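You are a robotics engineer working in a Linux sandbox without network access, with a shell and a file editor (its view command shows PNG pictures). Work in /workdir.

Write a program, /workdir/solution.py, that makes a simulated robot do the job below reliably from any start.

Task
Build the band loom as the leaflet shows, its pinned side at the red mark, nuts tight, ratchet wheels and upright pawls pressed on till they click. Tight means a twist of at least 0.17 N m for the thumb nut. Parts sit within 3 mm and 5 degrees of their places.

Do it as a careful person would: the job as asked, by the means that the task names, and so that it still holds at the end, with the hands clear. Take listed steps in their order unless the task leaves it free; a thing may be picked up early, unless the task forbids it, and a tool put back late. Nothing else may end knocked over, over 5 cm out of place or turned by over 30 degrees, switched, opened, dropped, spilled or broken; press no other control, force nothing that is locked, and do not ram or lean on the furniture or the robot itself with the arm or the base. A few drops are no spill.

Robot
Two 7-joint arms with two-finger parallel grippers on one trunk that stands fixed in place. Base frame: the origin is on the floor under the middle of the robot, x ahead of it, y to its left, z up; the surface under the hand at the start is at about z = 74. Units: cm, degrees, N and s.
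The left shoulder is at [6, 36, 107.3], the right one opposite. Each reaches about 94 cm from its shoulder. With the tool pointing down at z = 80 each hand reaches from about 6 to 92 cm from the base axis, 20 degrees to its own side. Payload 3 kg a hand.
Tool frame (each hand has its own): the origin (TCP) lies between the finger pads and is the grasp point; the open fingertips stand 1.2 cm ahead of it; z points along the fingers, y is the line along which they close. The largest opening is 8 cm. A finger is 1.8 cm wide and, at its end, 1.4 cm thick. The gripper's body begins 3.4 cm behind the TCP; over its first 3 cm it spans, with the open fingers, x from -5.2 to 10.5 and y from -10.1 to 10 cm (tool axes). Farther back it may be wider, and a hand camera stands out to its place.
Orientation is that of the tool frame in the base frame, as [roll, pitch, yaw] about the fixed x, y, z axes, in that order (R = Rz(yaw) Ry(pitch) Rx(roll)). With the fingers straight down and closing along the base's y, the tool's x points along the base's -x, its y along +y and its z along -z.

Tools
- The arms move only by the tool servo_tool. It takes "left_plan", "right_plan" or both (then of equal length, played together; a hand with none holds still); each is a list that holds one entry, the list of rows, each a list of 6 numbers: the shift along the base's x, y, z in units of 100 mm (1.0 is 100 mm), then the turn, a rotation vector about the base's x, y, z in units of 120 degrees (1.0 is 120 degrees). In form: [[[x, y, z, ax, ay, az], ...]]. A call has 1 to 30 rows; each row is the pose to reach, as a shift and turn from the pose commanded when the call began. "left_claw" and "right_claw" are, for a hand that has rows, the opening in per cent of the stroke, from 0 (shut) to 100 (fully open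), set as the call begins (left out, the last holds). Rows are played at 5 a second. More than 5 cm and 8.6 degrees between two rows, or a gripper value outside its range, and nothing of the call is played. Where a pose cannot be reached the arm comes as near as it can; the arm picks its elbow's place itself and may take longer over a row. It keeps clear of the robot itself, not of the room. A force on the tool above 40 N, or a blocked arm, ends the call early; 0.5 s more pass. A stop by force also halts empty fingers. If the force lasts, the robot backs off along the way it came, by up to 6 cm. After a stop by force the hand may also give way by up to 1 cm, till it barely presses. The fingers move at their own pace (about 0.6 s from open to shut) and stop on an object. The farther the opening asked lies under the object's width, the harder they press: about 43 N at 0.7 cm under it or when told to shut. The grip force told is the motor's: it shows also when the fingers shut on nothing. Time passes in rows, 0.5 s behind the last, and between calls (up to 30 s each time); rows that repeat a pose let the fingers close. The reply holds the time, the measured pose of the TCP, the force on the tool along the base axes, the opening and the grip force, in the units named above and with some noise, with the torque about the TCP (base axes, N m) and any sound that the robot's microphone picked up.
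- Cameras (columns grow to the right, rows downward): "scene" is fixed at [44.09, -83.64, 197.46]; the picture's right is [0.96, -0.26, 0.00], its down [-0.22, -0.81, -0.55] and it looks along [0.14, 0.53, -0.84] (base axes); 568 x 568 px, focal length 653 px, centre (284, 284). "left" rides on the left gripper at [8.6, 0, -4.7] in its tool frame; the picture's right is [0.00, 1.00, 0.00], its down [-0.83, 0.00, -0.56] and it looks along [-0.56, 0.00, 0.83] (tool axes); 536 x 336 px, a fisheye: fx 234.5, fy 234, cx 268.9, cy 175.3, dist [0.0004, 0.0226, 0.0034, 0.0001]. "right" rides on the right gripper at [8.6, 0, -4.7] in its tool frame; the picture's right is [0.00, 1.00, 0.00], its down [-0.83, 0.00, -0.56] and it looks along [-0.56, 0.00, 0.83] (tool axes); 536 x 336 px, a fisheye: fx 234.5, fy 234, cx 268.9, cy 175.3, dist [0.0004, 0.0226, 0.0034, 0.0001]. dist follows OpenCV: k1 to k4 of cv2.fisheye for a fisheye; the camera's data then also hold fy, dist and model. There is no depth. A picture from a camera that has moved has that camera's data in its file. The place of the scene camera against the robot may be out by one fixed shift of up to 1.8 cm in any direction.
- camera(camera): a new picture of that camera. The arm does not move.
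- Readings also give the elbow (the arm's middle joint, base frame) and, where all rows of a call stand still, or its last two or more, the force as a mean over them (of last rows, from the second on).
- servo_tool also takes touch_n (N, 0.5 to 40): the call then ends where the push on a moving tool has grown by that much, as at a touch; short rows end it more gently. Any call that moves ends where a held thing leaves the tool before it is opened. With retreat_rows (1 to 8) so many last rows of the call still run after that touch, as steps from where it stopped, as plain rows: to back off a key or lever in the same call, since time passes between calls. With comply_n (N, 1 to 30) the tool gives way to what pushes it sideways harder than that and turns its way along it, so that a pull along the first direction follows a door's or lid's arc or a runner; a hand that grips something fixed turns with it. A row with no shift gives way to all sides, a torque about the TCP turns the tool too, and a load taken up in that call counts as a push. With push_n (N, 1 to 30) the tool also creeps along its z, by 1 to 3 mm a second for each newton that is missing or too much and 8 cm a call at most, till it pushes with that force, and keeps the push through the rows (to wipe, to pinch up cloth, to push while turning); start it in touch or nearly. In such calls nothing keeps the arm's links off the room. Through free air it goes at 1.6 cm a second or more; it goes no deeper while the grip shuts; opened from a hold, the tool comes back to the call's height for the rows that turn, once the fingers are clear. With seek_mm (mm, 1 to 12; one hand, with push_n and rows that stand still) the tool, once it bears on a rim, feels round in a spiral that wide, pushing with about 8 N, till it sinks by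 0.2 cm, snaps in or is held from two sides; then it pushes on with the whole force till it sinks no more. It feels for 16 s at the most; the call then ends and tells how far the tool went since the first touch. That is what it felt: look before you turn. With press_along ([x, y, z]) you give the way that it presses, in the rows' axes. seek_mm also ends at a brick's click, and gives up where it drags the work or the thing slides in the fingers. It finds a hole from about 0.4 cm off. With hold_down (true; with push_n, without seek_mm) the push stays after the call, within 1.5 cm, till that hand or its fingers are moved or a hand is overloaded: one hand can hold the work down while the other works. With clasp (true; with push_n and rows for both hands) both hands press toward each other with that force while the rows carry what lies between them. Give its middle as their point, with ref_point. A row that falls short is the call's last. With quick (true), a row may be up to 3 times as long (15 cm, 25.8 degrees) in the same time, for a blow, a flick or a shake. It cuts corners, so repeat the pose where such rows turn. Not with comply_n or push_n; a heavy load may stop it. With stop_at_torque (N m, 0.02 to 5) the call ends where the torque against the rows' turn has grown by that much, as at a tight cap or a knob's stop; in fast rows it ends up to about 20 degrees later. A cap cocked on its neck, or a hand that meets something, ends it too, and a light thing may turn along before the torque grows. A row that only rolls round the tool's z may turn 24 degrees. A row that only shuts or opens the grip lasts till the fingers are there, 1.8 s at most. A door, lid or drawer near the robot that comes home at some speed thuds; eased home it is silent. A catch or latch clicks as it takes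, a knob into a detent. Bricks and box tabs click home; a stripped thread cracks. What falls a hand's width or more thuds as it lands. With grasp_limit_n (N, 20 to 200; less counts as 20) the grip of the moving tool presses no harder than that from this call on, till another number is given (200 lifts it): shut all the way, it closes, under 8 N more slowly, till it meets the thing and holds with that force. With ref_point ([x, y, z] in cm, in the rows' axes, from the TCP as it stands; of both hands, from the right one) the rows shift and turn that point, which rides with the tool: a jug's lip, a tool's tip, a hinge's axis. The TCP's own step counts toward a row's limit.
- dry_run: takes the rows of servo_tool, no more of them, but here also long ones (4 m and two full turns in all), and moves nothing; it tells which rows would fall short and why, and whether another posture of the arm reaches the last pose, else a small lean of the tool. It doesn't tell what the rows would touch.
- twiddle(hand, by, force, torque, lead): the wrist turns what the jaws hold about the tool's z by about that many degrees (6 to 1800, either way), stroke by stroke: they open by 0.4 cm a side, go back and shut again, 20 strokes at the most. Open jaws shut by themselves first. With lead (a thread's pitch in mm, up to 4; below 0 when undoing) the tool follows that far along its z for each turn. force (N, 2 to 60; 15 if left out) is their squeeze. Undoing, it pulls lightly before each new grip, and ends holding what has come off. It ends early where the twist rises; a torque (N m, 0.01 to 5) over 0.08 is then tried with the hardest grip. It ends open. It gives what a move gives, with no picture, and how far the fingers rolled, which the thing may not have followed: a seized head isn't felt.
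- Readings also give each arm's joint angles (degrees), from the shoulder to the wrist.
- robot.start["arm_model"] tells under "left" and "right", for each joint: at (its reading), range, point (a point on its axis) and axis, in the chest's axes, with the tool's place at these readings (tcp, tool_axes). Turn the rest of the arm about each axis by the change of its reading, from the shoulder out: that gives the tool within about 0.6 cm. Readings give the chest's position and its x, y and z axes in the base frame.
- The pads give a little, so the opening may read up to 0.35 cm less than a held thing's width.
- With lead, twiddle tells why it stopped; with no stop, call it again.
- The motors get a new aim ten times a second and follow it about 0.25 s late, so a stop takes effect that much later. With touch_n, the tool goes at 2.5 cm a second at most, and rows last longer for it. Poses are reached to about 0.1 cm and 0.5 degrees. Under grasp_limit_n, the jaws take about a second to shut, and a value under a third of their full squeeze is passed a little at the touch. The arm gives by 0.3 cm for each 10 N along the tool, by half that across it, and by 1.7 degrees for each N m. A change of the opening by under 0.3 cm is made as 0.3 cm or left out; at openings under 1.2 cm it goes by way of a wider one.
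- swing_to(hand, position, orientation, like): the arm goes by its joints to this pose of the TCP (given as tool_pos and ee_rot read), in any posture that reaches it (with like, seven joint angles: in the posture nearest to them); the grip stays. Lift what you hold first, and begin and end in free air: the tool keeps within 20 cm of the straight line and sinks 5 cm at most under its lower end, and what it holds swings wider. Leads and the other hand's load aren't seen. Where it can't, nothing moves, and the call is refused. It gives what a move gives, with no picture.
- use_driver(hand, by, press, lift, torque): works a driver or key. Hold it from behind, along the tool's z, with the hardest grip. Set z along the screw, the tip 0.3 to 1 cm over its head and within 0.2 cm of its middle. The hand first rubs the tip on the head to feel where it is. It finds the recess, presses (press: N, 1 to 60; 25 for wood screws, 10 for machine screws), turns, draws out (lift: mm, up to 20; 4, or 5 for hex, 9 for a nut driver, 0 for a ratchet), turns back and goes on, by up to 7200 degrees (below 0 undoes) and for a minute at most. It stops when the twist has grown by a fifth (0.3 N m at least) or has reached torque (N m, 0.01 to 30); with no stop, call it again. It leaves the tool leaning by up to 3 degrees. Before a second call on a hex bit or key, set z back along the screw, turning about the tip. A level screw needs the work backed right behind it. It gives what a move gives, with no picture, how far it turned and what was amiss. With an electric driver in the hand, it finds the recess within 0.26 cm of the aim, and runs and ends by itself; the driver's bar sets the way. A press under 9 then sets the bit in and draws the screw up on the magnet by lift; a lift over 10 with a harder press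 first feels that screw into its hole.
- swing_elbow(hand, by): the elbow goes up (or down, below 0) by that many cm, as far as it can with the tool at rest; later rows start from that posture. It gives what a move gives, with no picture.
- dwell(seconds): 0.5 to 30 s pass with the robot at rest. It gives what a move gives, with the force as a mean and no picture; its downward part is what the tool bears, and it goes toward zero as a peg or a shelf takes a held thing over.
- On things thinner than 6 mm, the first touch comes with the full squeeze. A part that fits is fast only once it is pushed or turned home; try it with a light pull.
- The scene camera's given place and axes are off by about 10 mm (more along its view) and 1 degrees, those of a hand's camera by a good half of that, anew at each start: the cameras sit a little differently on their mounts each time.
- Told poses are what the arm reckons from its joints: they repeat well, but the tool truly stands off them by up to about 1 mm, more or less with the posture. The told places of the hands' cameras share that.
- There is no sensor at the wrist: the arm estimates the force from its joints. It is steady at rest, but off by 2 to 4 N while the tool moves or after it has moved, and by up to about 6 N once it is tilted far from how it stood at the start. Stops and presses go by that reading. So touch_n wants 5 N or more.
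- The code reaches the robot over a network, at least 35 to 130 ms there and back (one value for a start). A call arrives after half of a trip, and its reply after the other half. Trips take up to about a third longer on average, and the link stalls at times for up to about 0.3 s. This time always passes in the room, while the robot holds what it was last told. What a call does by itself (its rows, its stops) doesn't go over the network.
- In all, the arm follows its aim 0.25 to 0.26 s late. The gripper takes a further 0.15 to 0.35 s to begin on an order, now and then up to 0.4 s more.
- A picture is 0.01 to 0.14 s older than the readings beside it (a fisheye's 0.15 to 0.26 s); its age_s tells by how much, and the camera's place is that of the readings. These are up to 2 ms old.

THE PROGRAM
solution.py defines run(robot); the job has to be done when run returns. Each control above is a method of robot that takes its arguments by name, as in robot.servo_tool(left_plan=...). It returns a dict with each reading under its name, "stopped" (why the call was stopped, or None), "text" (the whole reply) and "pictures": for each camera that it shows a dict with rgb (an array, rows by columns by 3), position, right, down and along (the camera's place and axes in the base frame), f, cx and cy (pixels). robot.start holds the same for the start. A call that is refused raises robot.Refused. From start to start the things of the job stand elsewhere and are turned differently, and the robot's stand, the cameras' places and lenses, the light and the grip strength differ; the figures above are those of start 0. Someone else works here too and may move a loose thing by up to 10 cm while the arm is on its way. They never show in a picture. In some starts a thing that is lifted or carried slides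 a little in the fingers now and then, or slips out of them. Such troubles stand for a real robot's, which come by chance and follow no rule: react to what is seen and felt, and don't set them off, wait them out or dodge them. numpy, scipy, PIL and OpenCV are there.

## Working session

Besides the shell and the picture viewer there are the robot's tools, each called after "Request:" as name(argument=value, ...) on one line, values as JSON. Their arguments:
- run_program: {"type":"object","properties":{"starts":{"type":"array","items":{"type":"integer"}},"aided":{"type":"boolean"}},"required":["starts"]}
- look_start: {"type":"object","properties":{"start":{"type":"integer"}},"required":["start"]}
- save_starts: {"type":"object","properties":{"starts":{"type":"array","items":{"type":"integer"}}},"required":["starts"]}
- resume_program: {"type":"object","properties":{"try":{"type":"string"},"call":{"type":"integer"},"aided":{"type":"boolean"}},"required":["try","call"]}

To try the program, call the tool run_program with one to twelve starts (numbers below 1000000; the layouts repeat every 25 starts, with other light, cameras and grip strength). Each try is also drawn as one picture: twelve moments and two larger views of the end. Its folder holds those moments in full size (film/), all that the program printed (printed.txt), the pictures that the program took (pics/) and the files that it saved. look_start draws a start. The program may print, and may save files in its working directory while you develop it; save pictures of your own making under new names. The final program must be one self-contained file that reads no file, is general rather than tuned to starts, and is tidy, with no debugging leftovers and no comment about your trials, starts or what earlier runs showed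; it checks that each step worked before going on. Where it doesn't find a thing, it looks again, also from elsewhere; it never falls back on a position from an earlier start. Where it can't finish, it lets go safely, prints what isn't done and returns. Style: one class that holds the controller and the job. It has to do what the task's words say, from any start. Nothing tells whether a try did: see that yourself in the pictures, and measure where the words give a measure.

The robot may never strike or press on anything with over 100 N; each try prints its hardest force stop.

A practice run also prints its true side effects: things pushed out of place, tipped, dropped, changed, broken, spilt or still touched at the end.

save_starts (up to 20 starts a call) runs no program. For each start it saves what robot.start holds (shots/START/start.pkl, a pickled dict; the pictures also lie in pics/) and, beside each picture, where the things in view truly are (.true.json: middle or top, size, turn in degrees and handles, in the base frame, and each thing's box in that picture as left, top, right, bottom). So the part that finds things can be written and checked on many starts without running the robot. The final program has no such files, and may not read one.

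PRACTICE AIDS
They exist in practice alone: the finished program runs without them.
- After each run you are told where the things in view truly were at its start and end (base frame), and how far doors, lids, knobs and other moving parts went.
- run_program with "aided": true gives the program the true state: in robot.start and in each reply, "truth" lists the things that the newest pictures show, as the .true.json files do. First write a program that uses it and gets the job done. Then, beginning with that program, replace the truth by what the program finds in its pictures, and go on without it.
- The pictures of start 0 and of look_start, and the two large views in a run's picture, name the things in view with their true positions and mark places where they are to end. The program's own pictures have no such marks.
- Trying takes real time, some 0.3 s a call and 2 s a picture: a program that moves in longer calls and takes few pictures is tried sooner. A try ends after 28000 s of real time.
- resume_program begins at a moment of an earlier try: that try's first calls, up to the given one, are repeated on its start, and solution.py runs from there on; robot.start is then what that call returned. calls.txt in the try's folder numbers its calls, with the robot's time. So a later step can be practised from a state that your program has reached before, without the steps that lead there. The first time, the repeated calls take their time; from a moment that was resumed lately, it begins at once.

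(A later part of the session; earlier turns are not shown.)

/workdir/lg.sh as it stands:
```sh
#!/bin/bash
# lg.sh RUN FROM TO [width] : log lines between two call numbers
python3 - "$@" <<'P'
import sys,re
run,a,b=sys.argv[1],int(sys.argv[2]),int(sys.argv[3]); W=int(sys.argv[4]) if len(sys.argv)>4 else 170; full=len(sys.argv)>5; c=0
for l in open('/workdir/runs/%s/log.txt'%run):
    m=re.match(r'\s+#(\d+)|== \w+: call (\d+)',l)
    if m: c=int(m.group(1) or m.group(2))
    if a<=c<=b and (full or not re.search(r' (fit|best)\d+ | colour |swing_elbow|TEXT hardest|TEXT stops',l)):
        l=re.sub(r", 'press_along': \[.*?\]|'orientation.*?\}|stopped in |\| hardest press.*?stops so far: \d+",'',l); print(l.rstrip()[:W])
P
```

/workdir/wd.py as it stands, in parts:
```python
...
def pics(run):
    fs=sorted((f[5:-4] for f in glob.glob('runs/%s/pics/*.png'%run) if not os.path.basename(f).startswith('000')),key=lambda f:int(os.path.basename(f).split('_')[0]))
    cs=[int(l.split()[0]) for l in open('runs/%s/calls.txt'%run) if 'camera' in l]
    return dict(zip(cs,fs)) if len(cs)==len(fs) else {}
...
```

Request:
run_program(starts=[300,301,303,305,307,309,311,314,316,318,320,322])

```text
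start 300: the program ran to its end; ended at 1903 s after 965 calls; force stops 0; side effects: none; picture: runs/042_start300/film.png
truly, at the start (base frame, cm): loom base middle [72.5, -10.0, 80.5], turned -90.0 degrees; pinned side panel middle [72.3, 11.2, 79.3], turned -1.0 degrees; plain side panel middle [72.4, 17.8, 79.3], turned 179.0 degrees; end board middle [77.9, 38.6, 76.9], turned -91.0 degrees; end board middle [77.8, 33.9, 76.9], turned -91.0 degrees; rigid heddle middle [77.7, 28.9, 82.2], turned -91.0 degrees; warp beam middle [70.6, -32.0, 76.9], turned -98.0 degrees; guide roller middle [69.6, -44.0, 76.9], turned -98.0 degrees; top rail middle [54.9, -3.0, 74.6], turned -89.0 degrees; cloth beam middle [69.8, -38.0, 76.9], turned -98.0 degrees; guide roller middle [68.9, -49.0, 76.9], turned -98.0 degrees; top rail middle [61.4, -9.1, 74.6], turned -86.0 degrees; ratchet wheel middle [86.9, -21.6, 75.1], turned -8.0 degrees; pawl middle [56.0, 25.8, 74.6], turned 6.0 degrees; ratchet wheel middle [88.0, -45.1, 75.1], turned -48.0 degrees; pawl middle [67.1, 33.0, 74.6], turned -54.0 degrees
truly, at the end (base frame, cm): loom base middle [60.2, -10.1, 80.5], turned -91.0 degrees; pinned side panel middle [54.9, -10.0, 79.5], turned -91.0 degrees; plain side panel middle [64.9, -10.2, 79.5], turned 89.0 degrees; end board middle [60.0, -22.3, 78.5], turned 89.0 degrees; end board middle [60.3, 2.1, 78.5], turned 89.0 degrees; rigid heddle middle [60.2, -10.0, 83.8], turned -91.0 degrees; warp beam middle [59.7, -0.3, 83.7], turned -91.0 degrees; guide roller middle [60.2, -14.8, 83.9], turned -91.0 degrees; top rail middle [64.9, -10.1, 85.1], turned -91.0 degrees; cloth beam middle [59.4, -19.9, 83.7], turned -91.0 degrees; guide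 roller middle [60.3, -5.3, 83.9], turned 89.0 degrees; top rail middle [55.4, -10.0, 85.1], turned -91.0 degrees; ratchet wheel middle [53.6, -0.1, 83.7], turned 89.0 degrees; pawl middle [54.2, -3.2, 81.9], turned -91.0 degrees; ratchet wheel middle [53.3, -19.8, 83.7], turned 89.0 degrees; pawl middle [54.0, -18.1, 80.1], turned 89.0 degrees
#965 The loom is built.

start 301: the program ran to its end; ended at 2078 s after 1000 calls; force stops 0; side effects: wr loom wheel0 is still touched; picture: runs/042_start301/film.png
truly, at the start (base frame, cm): loom base middle [75.5, -0.5, 80.5], turned -88.0 degrees; pinned side panel middle [72.7, 20.2, 79.3], turned 0.0 degrees; plain side panel middle [72.8, 26.7, 79.3], turned 180.0 degrees; end board middle [74.5, 46.9, 76.9], turned -106.0 degrees; end board middle [73.2, 42.4, 76.9], turned -106.0 degrees; rigid heddle middle [71.8, 37.6, 82.2], turned -106.0 degrees; warp beam middle [66.6, -24.1, 76.9], turned -90.0 degrees; guide roller middle [67.2, -36.1, 76.9], turned -90.0 degrees; top rail middle [58.2, -1.5, 74.6], turned 87.0 degrees; cloth beam middle [66.6, -30.1, 76.9], turned -90.0 degrees; guide roller middle [67.1, -41.1, 76.9], turned -90.0 degrees; top rail middle [65.1, -2.9, 74.6], turned 89.0 degrees; ratchet wheel middle [91.9, -14.9, 75.1], turned -157.0 degrees; pawl middle [59.7, 40.0, 74.6], turned -131.0 degrees; ratchet wheel middle [93.0, -36.2, 75.1], turned 39.0 degrees; pawl middle [56.9, 49.9, 74.6], turned -157.0 degrees
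truly, at the end (base frame, cm): loom base middle [60.2, -1.0, 80.5], turned -92.0 degrees; pinned side panel middle [54.9, -0.8, 79.5], turned -93.0 degrees; plain side panel middle [64.9, -1.2, 79.5], turned 88.0 degrees; end board middle [60.7, 11.2, 78.5], turned -92.0 degrees; end board middle [59.6, -13.2, 78.5], turned 87.0 degrees; rigid heddle middle [60.2, -1.0, 83.8], turned -93.0 degrees; warp beam middle [59.9, 8.8, 83.7], turned -92.0 degrees; guide roller middle [60.1, -5.7, 83.9], turned -92.0 degrees; top rail middle [55.4, -0.8, 85.1], turned 88.0 degrees; cloth beam middle [59.2, -10.7, 83.7], turned -93.0 degrees; guide roller middle [60.4, 3.8, 83.9], turned 87.0 degrees; top rail middle [64.9, -1.1, 85.1], turned 88.0 degrees; ratchet wheel middle [59.9, -0.2, 100.0], turned 14.0 degrees; pawl middle [59.7, 40.0, 74.6], turned -131.0 degrees; ratchet wheel middle [53.8, 9.0, 83.7], turned -92.0 degrees; pawl middle [56.9, 49.9, 74.6], turned -157.0 degrees
#925 Mishap: the wheel is not on its pin.
#999 Mishap: the wheel could not be taken over.
#1000 Mishap: there is no place to leave the wheel.
#1000 Mishap: there is no place to leave the wheel.
#1000 Mishap: there is no place to leave the wheel.
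#1000 Mishap: there is no place to leave the wheel.
#1000 Mishap: there is no place to leave the wheel.
#1000 Mishap: there is no place to leave the wheel.
#1000 Not done: press on wheel, press on pawl, press on pawl.

start 303: the program ran to its end; ended at 1900 s after 951 calls; force stops 0; side effects: none; picture: runs/042_start303/film.png
truly, at the start (base frame, cm): loom base middle [76.3, -16.4, 80.5], turned -90.0 degrees; pinned side panel middle [81.6, 6.9, 79.3], turned 5.0 degrees; plain side panel middle [81.1, 13.4, 79.3], turned -175.0 degrees; end board middle [83.7, 33.8, 76.9], turned -107.0 degrees; end board middle [82.4, 29.3, 76.9], turned -107.0 degrees; rigid heddle middle [81.0, 24.5, 82.2], turned -107.0 degrees; warp beam middle [75.5, -40.8, 76.9], turned -85.0 degrees; guide roller middle [77.1, -52.7, 76.9], turned -85.0 degrees; top rail middle [60.2, -17.3, 74.6], turned -93.0 degrees; cloth beam middle [76.0, -46.7, 76.9], turned -85.0 degrees; guide roller middle [77.6, -57.6, 76.9], turned -85.0 degrees; top rail middle [66.2, -14.7, 74.6], turned -90.0 degrees; ratchet wheel middle [91.9, -33.9, 75.1], turned 65.0 degrees; pawl middle [63.1, 16.0, 74.6], turned -119.0 degrees; ratchet wheel middle [89.5, -52.8, 75.1], turned 105.0 degrees; pawl middle [61.1, 37.9, 74.6], turned 92.0 degrees
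truly, at the end (base frame, cm): loom base middle [64.9, -15.6, 80.5], turned -90.0 degrees; pinned side panel middle [59.7, -15.6, 79.5], turned -90.0 degrees; plain side panel middle [69.7, -15.6, 79.5], turned 90.0 degrees; end board middle [64.8, -27.8, 78.5], turned 90.0 degrees; rigid heddle middle [65.0, -15.6, 83.8], turned -90.0 degrees; warp beam middle [64.3, -5.8, 83.7], turned -91.0 degrees; guide roller middle [65.0, -20.3, 83.9], turned -90.0 degrees; top rail middle [60.1, -15.5, 85.1], turned -90.0 degrees; cloth beam middle [64.3, -25.4, 83.7], turned -91.0 degrees; guide roller middle [65.1, -10.8, 83.9], turned 90.0 degrees; top rail middle [69.7, -15.6, 85.1], turned -90.0 degrees; ratchet wheel middle [58.1, -25.3, 83.7], turned -91.0 degrees; pawl middle [58.8, -22.3, 81.9], turned -90.0 degrees; ratchet wheel middle [58.2, -5.7, 83.7], turned 89.0 degrees; pawl middle [58.9, -8.8, 81.9], turned -90.0 degrees; thumb nut middle [60.2, -0.6, 86.3], turned -126.0 degrees
#198 Mishap: the board has slid in the fingers.
#951 The loom is built.

start 305: the program ran to its end; ended at 586 s after 302 calls; force stops 0; side effects: wr loom end0 is still touched; picture: runs/042_start305/film.png
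truly, at the start (base frame, cm): loom base middle [74.6, -5.3, 80.5], turned -89.0 degrees; pinned side panel middle [71.6, 15.1, 79.3], turned 1.0 degrees; plain side panel middle [71.6, 21.7, 79.3], turned -179.0 degrees; end board middle [81.5, 38.3, 76.9], turned -76.0 degrees; end board middle [82.6, 33.8, 76.9], turned -76.0 degrees; rigid heddle middle [83.8, 28.9, 82.2], turned -76.0 degrees; warp beam middle [68.7, -29.1, 76.9], turned -88.0 degrees; guide roller middle [69.7, -41.0, 76.9], turned -88.0 degrees; top rail middle [56.2, -5.3, 74.6], turned -92.0 degrees; cloth beam middle [68.9, -35.1, 76.9], turned -88.0 degrees; guide roller middle [69.9, -46.0, 76.9], turned -88.0 degrees; top rail middle [62.2, -5.1, 74.6], turned -83.0 degrees; ratchet wheel middle [87.4, -32.4, 75.1], turned -90.0 degrees; pawl middle [65.5, 32.6, 74.6], turned 111.0 degrees; ratchet wheel middle [79.9, -31.4, 75.1], turned 15.0 degrees; pawl middle [71.6, 36.1, 74.6], turned 174.0 degrees
truly, at the end (base frame, cm): loom base middle [59.9, -7.3, 80.5], turned -90.0 degrees; pinned side panel middle [54.6, -7.4, 79.5], turned -90.0 degrees; plain side panel middle [64.6, -7.3, 79.5], turned 90.0 degrees; end board middle [59.9, 0.0, 95.1], turned 75.0 degrees; end board middle [60.0, -19.5, 78.5], turned 90.0 degrees; rigid heddle middle [83.8, 28.8, 82.2], turned -76.0 degrees; warp beam middle [68.7, -29.1, 76.9], turned -88.0 degrees; guide roller middle [69.7, -41.0, 76.9], turned -88.0 degrees; top rail middle [75.0, 60.0, 74.6], turned 0.0 degrees; cloth beam middle [68.9, -35.1, 76.9], turned -88.0 degrees; guide roller middle [69.9, -46.0, 76.9], turned -88.0 degrees; ratchet wheel middle [87.4, -32.4, 75.1], turned -90.0 degrees; pawl middle [65.5, 32.6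, 74.6], turned 111.0 degrees; ratchet wheel middle [79.9, -31.4, 75.1], turned 15.0 degrees; pawl middle [71.6, 36.1, 74.6], turned 174.0 degrees; thumb nut middle [56.9, -48.1, 74.6], turned -104.0 degrees
#213 Mishap: the board slipped from the fingers.
#256 Mishap: the board slipped from the fingers.
#302 Mishap: the board has slid in the fingers.
#302 Mishap: there is no place to leave the board.
#302 Mishap: there is no place to leave the board.
#302 Mishap: there is no place to leave the board.
#302 Mishap: there is no place to leave the board.
#302 Mishap: there is no place to leave the board.
#302 Not done: set in board, set in heddle, set in roller, set in roller, set in warp, set in cloth, set in rail, s

start 307: the program ran to its end; ended at 2104 s after 1055 calls; force stops 0; side effects: none; picture: runs/042_start307/film.png
truly, at the start (base frame, cm): loom base middle [77.6, -10.9, 80.5], turned -86.0 degrees; pinned side panel middle [78.1, 12.1, 79.3], turned 7.0 degrees; plain side panel middle [77.4, 18.6, 79.3], turned -173.0 degrees; end board middle [73.1, 38.1, 76.9], turned -92.0 degrees; end board middle [72.9, 33.4, 76.9], turned -92.0 degrees; rigid heddle middle [72.7, 28.4, 82.2], turned -92.0 degrees; warp beam middle [67.0, -33.1, 76.9], turned -89.0 degrees; guide roller middle [67.7, -45.1, 76.9], turned -89.0 degrees; top rail middle [58.1, 1.2, 74.6], turned 90.0 degrees; cloth beam middle [67.0, -39.1, 76.9], turned -89.0 degrees; guide roller middle [67.8, -50.1, 76.9], turned -89.0 degrees; top rail middle [64.4, -10.9, 74.6], turned -96.0 degrees; ratchet wheel middle [80.1, -35.8, 75.1], turned 47.0 degrees; pawl middle [59.5, 33.3, 74.6], turned 14.0 degrees; ratchet wheel middle [91.1, -47.4, 75.1], turned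 139.0 degrees; pawl middle [60.7, 43.6, 74.6], turned 132.0 degrees
truly, at the end (base frame, cm): loom base middle [60.1, -10.8, 80.5], turned -90.0 degrees; pinned side panel middle [54.8, -10.8, 79.5], turned -90.0 degrees; plain side panel middle [64.8, -10.9, 79.5], turned 90.0 degrees; end board middle [59.9, -23.0, 78.5], turned 90.0 degrees; rigid heddle middle [60.1, -10.8, 83.8], turned -90.0 degrees; warp beam middle [59.5, -1.1, 83.7], turned -90.0 degrees; guide roller middle [60.1, -15.6, 83.9], turned -90.0 degrees; top rail middle [55.3, -10.8, 85.1], turned 90.0 degrees; cloth beam middle [59.3, -20.6, 83.7], turned -90.0 degrees; guide roller middle [60.2, -6.1, 83.9], turned 90.0 degrees; top rail middle [64.8, -10.9, 85.1], turned -90.0 degrees; ratchet wheel middle [53.4, -1.1, 83.7], turned 90.0 degrees; pawl middle [54.0, -4.0, 81.9], turned -90.0 degrees; ratchet wheel middle [53.2, -20.6, 83.7], turned 90.0 degrees; pawl middle [53.9, -17.6, 81.9], turned -90.0 degrees; thumb nut middle [55.4, 4.2, 86.3], turned 155.0 degrees
#37 Mishap: the rail slipped from the fingers.
#230 Mishap: the board slipped from the fingers.
#1055 The loom is built.

start 309: the program ran to its end; ended at 2310 s after 1066 calls; force stops 0; side effects: none; picture: runs/042_start309/film.png
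truly, at the start (base frame, cm): loom base middle [77.0, 3.4, 80.5], turned -91.0 degrees; pinned side panel middle [78.4, 25.4, 79.3], turned -2.0 degrees; plain side panel middle [78.7, 31.9, 79.3], turned 178.0 degrees; end board middle [80.5, 54.8, 76.9], turned -102.0 degrees; end board middle [79.5, 50.2, 76.9], turned -102.0 degrees; rigid heddle middle [78.4, 45.3, 82.2], turned -102.0 degrees; warp beam middle [73.4, -17.5, 76.9], turned -90.0 degrees; guide roller middle [74.0, -29.5, 76.9], turned -90.0 degrees; top rail middle [60.8, 8.9, 74.6], turned -85.0 degrees; cloth beam middle [73.4, -23.5, 76.9], turned -90.0 degrees; guide roller middle [74.0, -34.5, 76.9], turned -90.0 degrees; top rail middle [66.1, 4.9, 74.6], turned -89.0 degrees; ratchet wheel middle [88.7, -20.0, 75.1], turned -149.0 degrees; pawl middle [64.1, 43.2, 74.6], turned 73.0 degrees; ratchet wheel middle [87.8, -36.8, 75.1], turned 18.0 degrees; pawl middle [65.2, 49.8, 74.6], turned -171.0 degrees
truly, at the end (base frame, cm): loom base middle [64.8, 4.3, 80.5], turned -90.0 degrees; pinned side panel middle [59.5, 4.3, 79.5], turned -90.0 degrees; plain side panel middle [69.5, 4.3, 79.5], turned 90.0 degrees; end board middle [64.9, 16.4, 78.5], turned -90.0 degrees; end board middle [64.7, -7.9, 78.5], turned -90.0 degrees; rigid heddle middle [64.8, 4.3, 83.8], turned -90.0 degrees; warp beam middle [64.3, 14.0, 83.7], turned -90.0 degrees; guide roller middle [64.9, 9.1, 83.9], turned 90.0 degrees; top rail middle [60.1, 4.3, 85.1], turned 90.0 degrees; cloth beam middle [64.2, -5.5, 83.7], turned -90.0 degrees; guide roller middle [64.9, -0.4, 83.9], turned -90.0 degrees; top rail middle [69.6, 4.2, 85.1], turned -90.0 degrees; ratchet wheel middle [58.1, -5.5, 83.7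], turned 90.0 degrees; pawl middle [58.7, 11.1, 81.9], turned -90.0 degrees; ratchet wheel middle [58.2, 14.1, 83.7], turned 90.0 degrees; pawl middle [58.7, -2.5, 81.9], turned -90.0 degrees
#1066 The loom is built.

start 311: the program ran to its end; ended at 2120 s after 1058 calls; force stops 0; side effects: none; picture: runs/042_start311/film.png
truly, at the start (base frame, cm): loom base middle [72.8, -5.9, 80.5], turned 93.0 degrees; pinned side panel middle [72.9, 17.7, 79.3], turned 1.0 degrees; plain side panel middle [72.8, 24.2, 79.3], turned -179.0 degrees; end board middle [81.1, 41.3, 76.9], turned -114.0 degrees; end board middle [79.2, 37.0, 76.9], turned -114.0 degrees; rigid heddle middle [77.1, 32.5, 82.2], turned -114.0 degrees; warp beam middle [69.2, -26.9, 76.9], turned -89.0 degrees; guide roller middle [70.0, -38.9, 76.9], turned -89.0 degrees; top rail middle [55.6, -7.8, 74.6], turned -88.0 degrees; cloth beam middle [69.3, -32.9, 76.9], turned -89.0 degrees; guide roller middle [70.0, -43.9, 76.9], turned -89.0 degrees; top rail middle [60.4, -2.9, 74.6], turned -87.0 degrees; ratchet wheel middle [89.8, -19.7, 75.1], turned -73.0 degrees; pawl middle [62.9, 35.9, 74.6], turned -54.0 degrees; ratchet wheel middle [92.3, -37.5, 75.1], turned -48.0 degrees; pawl middle [63.2, 48.1, 74.6], turned 10.0 degrees
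truly, at the end (base frame, cm): loom base middle [59.6, -4.2, 80.5], turned -91.0 degrees; pinned side panel middle [54.3, -4.1, 79.5], turned -91.0 degrees; plain side panel middle [64.4, -4.3, 79.5], turned 89.0 degrees; end board middle [59.3, -16.4, 78.5], turned 89.0 degrees; rigid heddle middle [59.7, -4.2, 83.8], turned -91.0 degrees; warp beam middle [59.2, 5.6, 83.7], turned -92.0 degrees; guide roller middle [59.5, -9.0, 83.9], turned -91.0 degrees; top rail middle [64.3, -4.3, 85.1], turned -91.0 degrees; cloth beam middle [58.8, -14.0, 83.7], turned -92.0 degrees; guide roller middle [59.7, 0.6, 83.9], turned 89.0 degrees; top rail middle [54.9, -4.0, 85.1], turned -91.0 degrees; ratchet wheel middle [53.1, 5.8, 83.7], turned 88.0 degrees; pawl middle [53.3, -10.8, 81.9], turned -91.0 degrees; ratchet wheel middle [52.7, -13.8, 83.7], turned -92.0 degrees; pawl middle [53.6, 2.8, 81.9], turned -91.0 degrees; thumb nut middle [54.5, -19.1, 86.3], turned -105.0 degrees
#54 Mishap: the rail slipped from the fingers.
#264 Mishap: the board has slid in the fingers.
#1058 The loom is built.

start 314: the program ran to its end; ended at 2171 s after 1078 calls; force stops 0; side effects: wr loom pawl1 on the floor; picture: runs/042_start314/film.png
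truly, at the start (base frame, cm): loom base middle [73.0, -6.1, 80.5], turned -94.0 degrees; pinned side panel middle [77.6, 16.8, 79.3], turned -5.0 degrees; plain side panel middle [78.1, 23.3, 79.3], turned 175.0 degrees; end board middle [84.0, 40.5, 76.9], turned -91.0 degrees; end board middle [83.9, 35.8, 76.9], turned -91.0 degrees; rigid heddle middle [83.8, 30.8, 82.2], turned -91.0 degrees; warp beam middle [69.2, -30.0, 76.9], turned -83.0 degrees; guide roller middle [71.3, -41.9, 76.9], turned -83.0 degrees; top rail middle [55.4, -3.8, 74.6], turned -88.0 degrees; cloth beam middle [69.9, -36.0, 76.9], turned -83.0 degrees; guide roller middle [71.9, -46.8, 76.9], turned -83.0 degrees; top rail middle [60.8, -5.2, 74.6], turned -91.0 degrees; ratchet wheel middle [89.1, -26.5, 75.1], turned -164.0 degrees; pawl middle [57.9, 34.0, 74.6], turned 46.0 degrees; ratchet wheel middle [88.3, -36.4, 75.1], turned -173.0 degrees; pawl middle [57.5, 27.5, 74.6], turned -60.0 degrees
truly, at the end (base frame, cm): loom base middle [60.0, -2.7, 80.5], turned -91.0 degrees; pinned side panel middle [54.7, -2.6, 79.5], turned -91.0 degrees; plain side panel middle [64.7, -2.8, 79.5], turned 89.0 degrees; end board middle [59.7, -14.8, 78.5], turned 89.0 degrees; rigid heddle middle [60.0, -2.6, 83.8], turned -91.0 degrees; warp beam middle [59.6, 7.1, 83.7], turned -91.0 degrees; guide roller middle [59.9, -7.5, 83.9], turned -91.0 degrees; top rail middle [64.7, -2.8, 85.1], turned -91.0 degrees; cloth beam middle [59.1, -12.5, 83.7], turned -91.0 degrees; guide roller middle [60.2, 2.1, 83.9], turned 89.0 degrees; top rail middle [55.2, -2.6, 85.1], turned -91.0 degrees; ratchet wheel middle [53.0, -12.4, 83.7], turned 89.0 degrees; pawl middle [54.0, 4.1, 81.9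], turned -91.0 degrees; ratchet wheel middle [53.5, 7.2, 83.7], turned 89.0 degrees; pawl middle [48.5, -22.4, 0.7], turned -129.0 degrees; thumb nut middle [55.6, 12.4, 86.3], turned 12.0 degrees
#868 Mishap: the pawl slipped from the fingers.
#936 Mishap: the pawl has not clicked.
#953 Mishap: the pawl is not in its seat.
#1012 Mishap: the pawl cannot be found.
#1073 Mishap: the pawl is out of reach.
#1077 Mishap: the pawl is out of reach.
#1078 Not done: press on pawl.

start 316: the program ran to its end; ended at 2792 s after 1331 calls; force stops 0; side effects: none; picture: runs/042_start316/film.png
truly, at the start (base frame, cm): loom base middle [83.4, -4.9, 80.5], turned -91.0 degrees; pinned side panel middle [67.8, 15.2, 79.3], turned 0.0 degrees; plain side panel middle [67.8, 21.8, 79.3], turned -180.0 degrees; end board middle [74.8, 41.6, 76.9], turned -79.0 degrees; end board middle [75.7, 37.0, 76.9], turned -79.0 degrees; rigid heddle middle [76.7, 32.1, 82.2], turned -79.0 degrees; warp beam middle [71.4, -26.3, 76.9], turned -88.0 degrees; guide roller middle [72.4, -38.3, 76.9], turned -88.0 degrees; top rail middle [55.5, -7.3, 74.6], turned -94.0 degrees; cloth beam middle [71.6, -32.3, 76.9], turned -88.0 degrees; guide roller middle [72.5, -43.3, 76.9], turned -88.0 degrees; top rail middle [62.1, -5.0, 74.6], turned -85.0 degrees; ratchet wheel middle [86.4, -36.3, 75.1], turned -13.0 degrees; pawl middle [58.7, 32.5, 74.6], turned 14.0 degrees; ratchet wheel middle [77.6, -51.8, 75.1], turned -150.0 degrees; pawl middle [65.2, 37.0, 74.6], turned 110.0 degrees
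truly, at the end (base frame, cm): loom base middle [59.6, -6.1, 80.5], turned -90.0 degrees; pinned side panel middle [54.3, -6.2, 79.5], turned -90.0 degrees; plain side panel middle [64.3, -6.2, 79.5], turned 90.0 degrees; end board middle [59.6, 6.0, 78.5], turned 90.0 degrees; end board middle [59.6, -18.4, 78.5], turned -90.0 degrees; rigid heddle middle [59.6, -6.2, 83.8], turned -90.0 degrees; warp beam middle [59.0, 3.7, 83.7], turned -90.0 degrees; guide roller middle [59.6, -10.9, 83.9], turned -90.0 degrees; top rail middle [54.8, -6.1, 85.1], turned -90.0 degrees; cloth beam middle [58.9, -15.9, 83.7], turned -90.0 degrees; guide roller middle [59.6, -1.4, 83.9], turned 90.0 degrees; top rail middle [71.9, -2.2, 75.4], turned -101.0 degrees; ratchet wheel middle [86.4, -36.3, 75.1], turned -13.0 degrees; pawl middle [58.7, 32.5, 74.6], turned 14.0 degrees; ratchet wheel middle [75.0, -5.8, 75.1], turned 155.0 degrees; pawl middle [65.2, 37.0, 74.6], turned 110.0 degrees
#145 Mishap: the board slipped from the fingers.
#638 Mishap: the nut slipped from the fingers.
#881 Mishap: the loom could not be held.
#941 Mishap: the loom could not be held.
#1039 Mishap: the loom could not be held.
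#1106 Mishap: the loom could not be held.
#1248 Mishap: the loom could not be held.
#1316 Mishap: the loom could not be held.
#1331 Not done: press on wheel, press on wheel, press on pawl, press on pawl.

start 318: the program ran to its end; ended at 1835 s after 948 calls; force stops 0; side effects: none; picture: runs/042_start318/film.png
truly, at the start (base frame, cm): loom base middle [82.5, 5.9, 80.5], turned -86.0 degrees; pinned side panel middle [70.0, 27.0, 79.3], turned 0.0 degrees; plain side panel middle [70.0, 33.5, 79.3], turned 180.0 degrees; end board middle [83.4, 50.0, 76.9], turned -77.0 degrees; end board middle [84.4, 45.4, 76.9], turned -77.0 degrees; rigid heddle middle [85.5, 40.6, 82.2], turned -77.0 degrees; warp beam middle [69.3, -17.8, 76.9], turned -93.0 degrees; guide roller middle [69.4, -29.8, 76.9], turned -93.0 degrees; top rail middle [57.4, 5.7, 74.6], turned -99.0 degrees; cloth beam middle [69.0, -23.8, 76.9], turned -93.0 degrees; guide roller middle [69.2, -34.8, 76.9], turned -93.0 degrees; top rail middle [67.8, 2.8, 74.6], turned -82.0 degrees; ratchet wheel middle [80.5, -16.3, 75.1], turned 80.0 degrees; pawl middle [74.5, 43.8, 74.6], turned 172.0 degrees; ratchet wheel middle [87.4, -21.4, 75.1], turned -92.0 degrees; pawl middle [57.0, 48.0, 74.6], turned -26.0 degrees
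truly, at the end (base frame, cm): loom base middle [60.4, 3.7, 80.5], turned -91.0 degrees; pinned side panel middle [55.1, 3.7, 79.5], turned -91.0 degrees; plain side panel middle [65.1, 3.6, 79.5], turned 89.0 degrees; end board middle [60.2, -8.5, 78.5], turned -91.0 degrees; end board middle [60.6, 15.9, 78.5], turned -91.0 degrees; rigid heddle middle [60.4, 3.7, 83.8], turned -91.0 degrees; warp beam middle [59.9, 13.4, 83.7], turned -91.0 degrees; guide roller middle [60.4, -1.1, 83.9], turned -91.0 degrees; top rail middle [65.1, 3.6, 85.1], turned -91.0 degrees; cloth beam middle [59.6, -6.1, 83.7], turned -91.0 degrees; guide roller middle [60.5, 8.4, 83.9], turned 89.0 degrees; top rail middle [55.6, 3.8, 85.1], turned -91.0 degrees; ratchet wheel middle [53.8, 13.5, 83.7], turned -91.0 degrees; pawl middle [54.1, -3.0, 81.9], turned -91.0 degrees; ratchet wheel middle [53.5, -6.0, 83.7], turned 89.0 degrees; pawl middle [54.3, 10.5, 81.9], turned -91.0 degrees
#948 The loom is built.

start 320: the program ran to its end; ended at 2028 s after 1002 calls; force stops 0; side effects: none; picture: runs/042_start320/film.png
truly, at the start (base frame, cm): loom base middle [71.7, 3.7, 80.5], turned -87.0 degrees; pinned side panel middle [70.0, 27.0, 79.3], turned 0.0 degrees; plain side panel middle [70.0, 33.5, 79.3], turned 180.0 degrees; end board middle [73.9, 50.7, 76.9], turned -95.0 degrees; end board middle [73.5, 46.0, 76.9], turned -95.0 degrees; rigid heddle middle [73.0, 41.0, 82.2], turned -95.0 degrees; warp beam middle [68.5, -18.4, 76.9], turned -94.0 degrees; guide roller middle [68.2, -30.4, 76.9], turned -94.0 degrees; top rail middle [55.3, 5.3, 74.6], turned -93.0 degrees; cloth beam middle [68.0, -24.4, 76.9], turned -94.0 degrees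; guide roller middle [67.8, -35.4, 76.9], turned -94.0 degrees; top rail middle [61.6, 5.0, 74.6], turned -90.0 degrees; ratchet wheel middle [86.2, -9.2, 75.1], turned 179.0 degrees; pawl middle [60.3, 42.4, 74.6], turned -29.0 degrees; ratchet wheel middle [93.1, -31.2, 75.1], turned -175.0 degrees; pawl middle [61.1, 56.2, 74.6], turned -106.0 degrees
truly, at the end (base frame, cm): loom base middle [59.8, 3.5, 80.5], turned -89.0 degrees; pinned side panel middle [54.5, 3.3, 79.5], turned -89.0 degrees; plain side panel middle [64.5, 3.6, 79.5], turned 91.0 degrees; end board middle [59.5, 15.6, 78.5], turned -89.0 degrees; end board middle [60.1, -8.7, 78.5], turned -89.0 degrees; rigid heddle middle [59.8, 3.5, 83.8], turned -89.0 degrees; warp beam middle [58.9, 13.2, 83.7], turned -88.0 degrees; guide roller middle [60.0, -1.3, 83.9], turned -89.0 degrees; top rail middle [55.1, 3.4, 85.1], turned -89.0 degrees; cloth beam middle [59.4, -6.4, 83.7], turned -88.0 degrees; guide roller middle [59.7, 8.2, 83.9], turned 91.0 degrees; top rail middle [64.5, 3.6, 85.1], turned -89.0 degrees; ratchet wheel middle [52.8, 13.0, 83.7], turned -88.0 degrees; pawl middle [53.5, 10.1, 81.9], turned -89.0 degrees; ratchet wheel middle [53.3, -6.6, 83.7], turned -88.0 degrees; pawl middle [53.8, -3.5, 81.9], turned -89.0 degrees
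#1002 The loom is built.

start 322: the program ran to its end; ended at 2021 s after 1004 calls; force stops 0; side effects: none; picture: runs/042_start322/film.png
truly, at the start (base frame, cm): loom base middle [78.6, -15.1, 80.5], turned -117.0 degrees; pinned side panel middle [71.6, 6.9, 79.3], turned 0.0 degrees; plain side panel middle [71.6, 13.4, 79.3], turned 180.0 degrees; end board middle [87.1, 31.0, 76.9], turned -128.0 degrees; end board middle [84.2, 27.3, 76.9], turned -128.0 degrees; rigid heddle middle [81.1, 23.4, 82.2], turned -128.0 degrees; warp beam middle [68.8, -37.4, 76.9], turned -92.0 degrees; guide roller middle [69.1, -49.4, 76.9], turned -92.0 degrees; top rail middle [57.1, -15.0, 74.6], turned -91.0 degrees; cloth beam middle [68.6, -43.3, 76.9], turned -92.0 degrees; guide roller middle [68.9, -54.4, 76.9], turned -92.0 degrees; top rail middle [61.6, -15.0, 74.6], turned -90.0 degrees; ratchet wheel middle [84.2, -42.8, 75.1], turned 111.0 degrees; pawl middle [68.3, 20.9, 74.6], turned -93.0 degrees; ratchet wheel middle [83.6, -51.1, 75.1], turned 179.0 degrees; pawl middle [67.9, 32.0, 74.6], turned -82.0 degrees
truly, at the end (base frame, cm): loom base middle [59.8, -15.9, 80.5], turned -91.0 degrees; pinned side panel middle [54.5, -15.9, 79.5], turned -91.0 degrees; plain side panel middle [64.5, -16.1, 79.5], turned 89.0 degrees; end board middle [60.0, -3.8, 78.5], turned 89.0 degrees; end board middle [59.5, -28.2, 78.5], turned 89.0 degrees; rigid heddle middle [59.8, -16.0, 83.8], turned -91.0 degrees; warp beam middle [59.4, -6.2, 83.7], turned -91.0 degrees; guide roller middle [59.8, -20.7, 83.9], turned -91.0 degrees; top rail middle [55.0, -15.8, 85.1], turned -91.0 degrees; cloth beam middle [58.9, -25.8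, 83.7], turned -91.0 degrees; guide roller middle [60.0, -11.2, 83.9], turned 89.0 degrees; top rail middle [64.5, -16.1, 85.1], turned -91.0 degrees; ratchet wheel middle [53.3, -6.1, 83.7], turned 89.0 degrees; pawl middle [53.8, -9.0, 81.9], turned -91.0 degrees; ratchet wheel middle [52.8, -25.7, 83.7], turned -91.0 degrees; pawl middle [53.5, -22.6, 81.9], turned -91.0 degrees
#386 Mishap: the rail has slid in the fingers.
#1004 The loom is built.
```

```bash
cd /workdir; for s in 300 301 303 305 307 309 311 314 316 318 320 322; do echo -n "$s:$(ls runs/042_start$s/pics 2>/dev/null | wc -l) "; [ -d runs/042_start$s/pics ] && mkdir -p keep/$s && cp -r runs/042_start$s/pics keep/$s/; done; echo; ./lg.sh 042_start300 915 970 190 full | grep -v "colour" | cut -c1-190
```

```text
300:224 301:252 303:232 305:116 307:264 309:280 311:258 314:306 316:372 318:230 320:238 322:260 
== 28: call 915 t=1809 cpu=108
   step press on pawl
   pick pawl left at [65.7, 31.9, 75.5] z[0.0, -0.0, -1.0] w1.8 cost 1.0 -> [54.3, -16.6, 80.6]
   #918 best99 of 1 (pawl) share 0.97 n80 step [-0.06, -0.0, 0.0, -0.0, -0.0, -0.33]
   #920 lined up in 1: miss [0.05, -0.03, -0.06, 0.09, 0.2, -0.39] aim [0.0, 0.0, 0.0]
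   #922 closed True w1.70 grip 37 off [-0.06, 0.03, 0.0] q[-2, 38, 5, 114, -7, 26, -134]
   #925 swing_to {'hand': 'left', 'position': [74.0, 14.0, 104.0],  stop=- l p[74.0, 14.01, 104.0] F[2.9, 2.4, -2.5] w1.70
   #929 best100 of 1 (base) share 0.77 n963 step [-0.04, 0.07, -0.11, 0.1, 0.03, -0.16]
   #931 lined up in 1: miss [-0.01, -0.01, -0.01, 0.26, 0.15, -0.07] aim [0.0, 0.0, 0.0]
   #933 closed True w1.43 grip 37 off [0.03, 0.03, -0.05] q[11, 28, 7, 112, -5, 39, -66]
   #935 held pawl [0.04, 0.05, 0.0, -0.0, -0.02, -0.1] share 0.89
   #935 fit101 base share 0.87 n470 step [0.04, 0.07, 0.06, 0.0, -0.0, 0.16]
   #936 lined up in 1: miss [0.03, -0.03, 0.01, 0.05, -0.06, 0.09] aim [0.0, 0.0, 0.0]
   #937 servo_tool {'touch_n': 7} stop=row 8 (left hand): the force on the tool changed by as much l p[52.62, -16.48, 79.94] F[1.6, 3.1, -1.0] w1.70
   #941 held pawl [-0.01, 0.02, -0.11, -0.01, 0.06, -0.75] share 0.95
   #943 fit102 base share 0.79 n603 step [0.09, 0.1, 0.01, 0.02, -0.0, -0.01]
   #943 on pin True [-0.07, 0.03, 0.16, -0.19, 0.02, 0.8]
   seated pawl off [-0.07, 0.03, 0.16, -0.19, 0.02, 0.8]
   #948 servo_tool {'touch_n': 6} stop=row 6 (left hand): the force on the tool changed by as much l p[51.84, -16.6, 80.49] F[0.8, 2.5, -0.8] w0.00
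   #950 TEXT heard: snap
   #957 fit103 base share 0.84 n785 step [0.14, 0.19, 0.01, 0.02, -0.01, 0.18]
   #957 fit104 pawl share 0.50 n40 step [-0.12, -0.05, -0.1, -0.58, 0.15, -4.05]
   #957 sits pawl True
   #964 swing_to {'hand': 'left', 'position': [72.0, 30.0, 105.0],  stop=- l p[71.94, 29.96, 105.0] F[0.7, 1.3, -1.9] w0.00
The loom is built.
== end: call 965 t=1903 cpu=110
```

```bash
cd /workdir && cat > mont.py <<'E'
"""python3 mont.py RUN from to [cols] [x0,y0,x1,y1] [scale]"""
from wd import *
run,a,z=sys.argv[1],int(sys.argv[2]),int(sys.argv[3]); cols=int(sys.argv[4]) if len(sys.argv)>4 else 3
box=eval(sys.argv[5]) if len(sys.argv)>5 else (0,0,536,336); k=float(sys.argv[6]) if len(sys.argv)>6 else 1
m=pics(run); ims=[]
for c in m:
    if a<=c<=z:
        im=cv2.imread('runs/'+m[c]+'.png')[box[1]:box[3],box[0]:box[2]]
        im=cv2.resize(np.clip(im*(125/max(60,im.mean())),0,255).astype(np.uint8),None,fx=k,fy=k,interpolation=cv2.INTER_CUBIC); cv2.putText(im,'%d %s'%(c,m[c].split('_')[-1]),(4,16),0,.55,(0,255,255),1); ims.append(im)
ims+=[ims[0]*0]*(-len(ims)%cols)
cv2.imwrite('v/t.png',np.vstack([np.hstack(ims[i:i+cols]) for i in range(0,len(ims),cols)]))
E
python3 mont.py 042_start300 935 957 3; for f in runs/04[0-2]*/log.txt; do awk -v f=${f:5:12} '/step press on/{k=$4; h=""} /closed True/{g=$6} /on pin/{h=h" PIN "$4$7} /heard: snap/{print f,k,"grip",g,h}' $f; done | awk '{printf "%s | ", $0} NR%4==0{print ""}' | sed 's/_start/ /g' | cut -c1-200
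```

```text
040 202 wheel grip 45  | 040 202 wheel grip 44  | 040 202 pawl grip 44  | 040 202 pawl grip 44  | 
040 204 wheel grip 31  | 040 204 wheel grip 31  | 040 204 pawl grip 31  | 040 204 pawl grip 31  | 
040 208 wheel grip 37  | 040 208 wheel grip 37  | 040 208 pawl grip 37  | 040 208 pawl grip 38  | 
040 209 wheel grip 31  | 040 209 wheel grip 31  | 040 209 pawl grip 30  | 040 209 pawl grip 31  | 
040 210 wheel grip 32  | 040 210 wheel grip 32  | 040 210 pawl grip 31  | 040 210 pawl grip 32  | 
040 212 wheel grip 37  | 040 212 wheel grip 37  | 040 212 pawl grip 37  | 040 212 pawl grip 37  | 
040 213 wheel grip 32  | 040 213 wheel grip 32  | 040 213 pawl grip 32  | 040 213 pawl grip 32  | 
040 214 wheel grip 25  | 040 214 wheel grip 25  | 040 215 wheel grip 32  | 040 215 wheel grip 32  | 
040 215 pawl grip 32  | 040 215 pawl grip 33  | 040 223 wheel grip 31  | 040 223 wheel grip 32  | 
040 223 pawl grip 31  | 040 223 pawl grip 31  | 040 224 wheel grip 35  | 040 224 wheel grip 35  | 
040 224 pawl grip 35  | 040 224 pawl grip 35  | 041 214 pawl grip 25  | 041 214 pawl grip 25  | 
042 300 wheel grip 37  | 042 300 wheel grip 37  | 042 300 pawl grip 37  | 042 300 pawl grip 37  PIN True0.16, | 
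042 301 wheel grip 26  | 042 303 wheel grip 33  | 042 303 wheel grip 33  | 042 303 pawl grip 33  | 
042 303 pawl grip 33  | 042 307 wheel grip 36  | 042 307 wheel grip 36  | 042 307 pawl grip 36  | 
042 307 pawl grip 36  | 042 309 wheel grip 30  | 042 309 wheel grip 30  | 042 309 pawl grip 30  | 
042 309 pawl grip 30  | 042 311 wheel grip 31  | 042 311 wheel grip 30  | 042 311 pawl grip 30  | 
042 311 pawl grip 30  | 042 314 wheel grip 41  | 042 314 wheel grip 42  | 042 314 pawl grip 41  | 
042 318 wheel grip 42  | 042 318 wheel grip 42  | 042 318 pawl grip 42  | 042 318 pawl grip 42  | 
042 320 wheel grip 31  | 042 320 wheel grip 31  | 042 320 pawl grip 31  | 042 320 pawl grip 31  | 
042 322 wheel grip 43  | 042 322 wheel grip 43  | 042 322 pawl grip 43  | 042 322 pawl grip 43  | 
```

View /workdir/v/t.png

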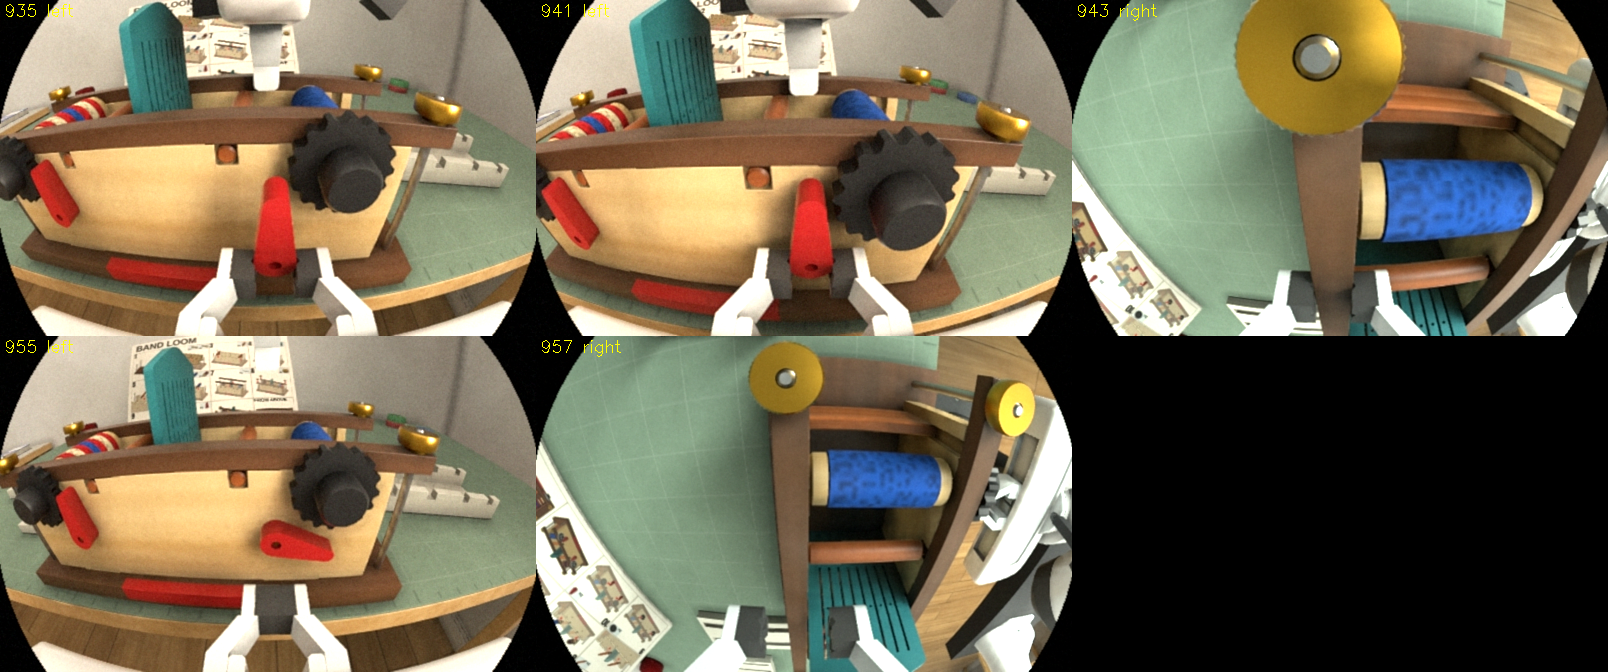

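```bash
cd /workdir && echo 314; ./lg.sh 042_start314 885 956 170 full | grep -v "colour\|lined\|swing_el" | cut -c1-170; echo 301; ./lg.sh 042_start301 885 1000 170 full | grep -v "colour\|lined\|swing_el"; for f in runs/0[23]*/log.txt; do awk -v f=${f:5:12} '/step /{k=$4} k=="pawl"&&/touch_n.: 6.*w0.00/{print f,$1}' $f; done
```

```text
314
   #887 fallen pawl share 0.95 from [69.47, 31.35, 74.76] rpy [-89.8, -2.8, -88.6] to [70.03, 28.62, 74.12] rpy [0.0, -0.0, 89.5]
   FIND AGAIN base
   #892 best97 of 1 (base) share 0.83 n1151 step [0.12, 0.02, 0.03, -0.05, 0.1, 0.08]
   found base moved [0.1, 0.0, 0.0, -0.0, 0.1, 0.1]
== 28: call 892 t=1796 cpu=115
   step press on pawl
   pick pawl left at [70.0, 28.1, 75.6] z[-0.0, 0.0, -1.0] w1.8 cost 0.7 -> [54.0, -9.1, 80.5]
   #896 best98 of 1 (pawl) share 0.97 n66 step [0.01, -0.01, -0.03, 0.01, -0.01, -0.11]
   #900 closed True w1.69 grip 41 off [0.04, -0.06, 0.01] q[7, 44, 0, 102, 0, 33, -84]
   #903 swing_to {'hand': 'left', 'position': [74.0, 14.0, 104.0],  stop=- l p[73.98, 14.01, 104.03] F[-1.7, 2.0, -1.2] w1.69
   #907 best99 of 1 (base) share 0.81 n1035 step [-0.05, -0.02, 0.13, 0.04, -0.04, -0.06]
   #911 closed True w1.43 grip 41 off [0.01, -0.07, -0.02] q[14, 32, 11, 106, -8, 42, -59]
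   #913 held pawl [-0.03, 0.01, 0.02, 0.0, 0.14, -0.59] share 0.93
   #913 fit100 base share 0.86 n435 step [-0.03, -0.05, -0.14, 0.02, 0.01, 0.01]
   #919 held pawl [0.05, -0.02, -0.26, -0.0, -0.03, -0.02] share 0.94
   #921 fit101 base share 0.75 n598 step [0.11, 0.17, -0.02, -0.01, -0.0, -0.13]
   #921 on pin True [-0.02, 0.04, 0.03, 0.06, 0.02, -0.09]
   seated pawl off [-0.02, 0.04, 0.03, 0.06, 0.02, -0.09]
   #923 TEXT heard: thud
   #926 servo_tool {'touch_n': 6} stop=row 7 (left hand): the force on the tool changed by as much l p[51.88, -9.14, 80.33] F[-3.5, 1.4, -1.0] w0.00
   #936 closed False w2.91 grip 0 off [-4.55, 0.08, -0.0] q[70, 47, -7, 116, -113, 77, -13]
Mishap: the pawl has not clicked.
== rec936: call 936 t=1877 cpu=117
   #943 swing_to {'hand': 'left', 'position': [72.0, 30.0, 105.0],  stop=- l p[71.99, 30.07, 105.01] F[1.0, 0.4, -0.3] w2.91
   FIND AGAIN base
   #947 best102 of 1 (base) share 0.83 n1177 step [0.3, -0.18, 0.05, -0.04, 0.07, -0.19]
   found base moved [0.3, -0.2, 0.1, -0.0, 0.1, -0.2]
== 28: call 947 t=1903 cpu=117
   step press on pawl
   #950 fit103 base share 0.85 n390 step [-0.0, 0.02, 0.04, -0.01, 0.0, -0.0]
   #950 fit104 pawl share 0.27 n6 step [0.1, -0.23, -0.36, 0.12, -0.09, 0.67]
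   #950 sits pawl False
   #953 fit105 base share 0.81 n171 step [-0.06, -0.09, 0.01, -0.01, -0.01, 0.08]
   #953 fit106 pawl share 0.00 n0 step [-0.17, -0.02, -0.2, -0.02, 0.27, -0.35]
   #953 sits pawl False
Mishap: the pawl is not in its seat.
== rec953: call 953 t=1912 cpu=118
   FIND PART pawl [54.3, -9.29, 80.54] rpy [-26.5, -89.9, 25.3]
301
   #891 TEXT hardest press of base, trunk or arm so far: 41 N | stops so far: 4
   #892 TEXT hardest press of base, trunk or arm so far: 41 N | stops so far: 4
   #895 best90 of 3 (wheel) share 0.87 n164 step [0.12, -0.19, 0.0, -0.01, 0.01, -0.21]
   #899 closed True w2.31 grip 26 off [0.11, -0.02, -0.0] q[19, 70, 15, 52, -17, 58, -11]
   #901 TEXT hardest press of base, trunk or arm so far: 41 N | stops so far: 4
   #903 swing_to {'hand': 'left', 'position': [74.0, 14.0, 104.0],  stop=- l p[74.0, 13.95, 103.97] F[-2.8, -1.9, 4.1] w2.31
   #903 TEXT hardest press of base, trunk or arm so far: 41 N | stops so far: 4
   #907 best91 of 1 (base) share 0.77 n788 step [-0.18, -0.28, 0.03, -0.17, -0.04, -1.59]
   #911 closed True w1.43 grip 26 off [-0.01, -0.09, -0.11] q[28, 32, -2, 105, 2, 42, -61]
   #913 held wheel [0.53, -0.03, -0.26, 0.59, -6.83, -9.92] SLID share 0.36
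   #913 fit92 base share 0.82 n414 step [0.06, -0.11, -0.05, -0.02, 0.02, -0.04]
   #918 servo_tool {'touch_n': 7} stop=row 5 (left hand): the force on the tool changed by as much l p[50.09, -9.87, 82.9] F[-3.7, -2.7, 3.2] w2.24
   #919 servo_tool {'seek_mm': 3, 'push_n': 12} stop=row 3 (left hand): it sank and bears again, or is held from l p[51.45, -9.99, 82.93] F[-3.7, -2.9, 3.6] w2.24
   #919 TEXT the left tool went since the first touch: [1.34, -0.09, 0.06]  | row 3 (left hand): it sank and bears again, or is held from two sides; the commanded pose is
   #923 held wheel [-0.41, -0.09, 2.44, -1.89, -5.36, 11.47] SLID share 0.58
   #925 fit93 base share 0.66 n339 step [0.15, 0.46, 0.02, 0.01, 0.01, 1.6]
   #925 on pin False [-0.21, -0.44, -1.93, -4.63, -1.27, -11.45]
Mishap: the wheel is not on its pin.
== rec925: call 925 t=1902 cpu=155
   #932 swing_to {'hand': 'left', 'position': [72.0, 30.0, 105.0],  stop=- l p[72.03, 29.97, 104.99] F[-0.6, 0.6, -1.4] w2.24
   #932 TEXT hardest press of base, trunk or arm so far: 41 N | stops so far: 4
   #935 held wheel [-1.37, -0.11, -0.13, -2.79, -6.16, 10.08] SLID share 0.24
   FIND AGAIN base
   #943 best94 of 1 (base) share 0.83 n1134 step [0.19, 0.03, -0.03, 0.01, 0.16, 0.02]
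   found base moved [0.2, 0.0, -0.0, 0.0, 0.2, 0.0]
== 26: call 943 t=1952 cpu=165
   step press on wheel
   pick wheel right at [75.0, 0.0, 76.2] z[-0.0, 0.0, -1.0] w2.4 cost 2.0 -> [54.3, -10.5, 83.7]
   #945 TEXT hardest press of base, trunk or arm so far: 41 N | stops so far: 4
   #946 TEXT hardest press of base, trunk or arm so far: 41 N | stops so far: 4
   #949 best95 of 3 (wheel) share 0.23 n44 step [0.26, -0.01, 0.01, -0.0, 0.0, 4.82]
   FIND PART wheel [75.0, 0.0, 74.0] rpy [0.0, 0.0, 135.0]
   #950 TEXT hardest press of base, trunk or arm so far: 41 N | stops so far: 4
   #961 TEXT hardest press of base, trunk or arm so far: 41 N | stops so far: 4
   #967 TEXT hardest press of base, trunk or arm so far: 41 N | stops so far: 4
   #973 fallen wheel share 0.50 from [76.62, -0.19, 76.14] rpy [128.5, 46.8, -109.2] to [75.67, 0.96, 76.31] rpy [180.0, -0.0, 29.8]
   pick wheel left at [75.7, 1.0, 76.9] z[0.0, -0.0, -1.0] w4.7 cost 3.3 -> [60.0, 0.8, 100.1]
   #975 TEXT hardest press of base, trunk or arm so far: 41 N | stops so far: 4
   #978 best96 of 3 (wheel) share 0.92 n159 step [-0.18, -0.2, -0.02, 0.0, -0.01, 1.11]
   #982 closed True w4.64 grip 26 off [-0.03, 0.02, -0.01] q[21, 68, 10, 54, -11, 57, -117]
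   TAKE OVER wheel [60.0, 0.84, 100.07] rpy [-95.0, -0.0, 180.0]
   #987 held wheel [-0.05, -0.02, -0.11, -0.07, -0.03, 0.14] share 0.89
   #991 fit97 (wheel) share 0.71 n126 step [0.23, 0.29, -0.15, 0.26, 0.42, -0.03]
   #998 closed False w5.04 grip 0 off [0.36, -4.56, 0.3] q[6, 21, 6, 119, 94, 76, 37]
Mishap: the wheel could not be taken over.
== rec999: call 999 t=2072 cpu=178
Mishap: there is no place to leave the wheel.
== rec1000: call 1000 t=2078 cpu=178
Mishap: there is no place to leave the wheel.
== rec1000: call 1000 t=2078 cpu=178
Mishap: there is no place to leave the wheel.
== rec1000: call 1000 t=2078 cpu=179
Mishap: there is no place to leave the wheel.
Mishap: there is no place to leave the wheel.
Mishap: there is no place to leave the wheel.
Not done: press on wheel, press on pawl, press on pawl.
== end: call 1000 t=2078 cpu=179
```

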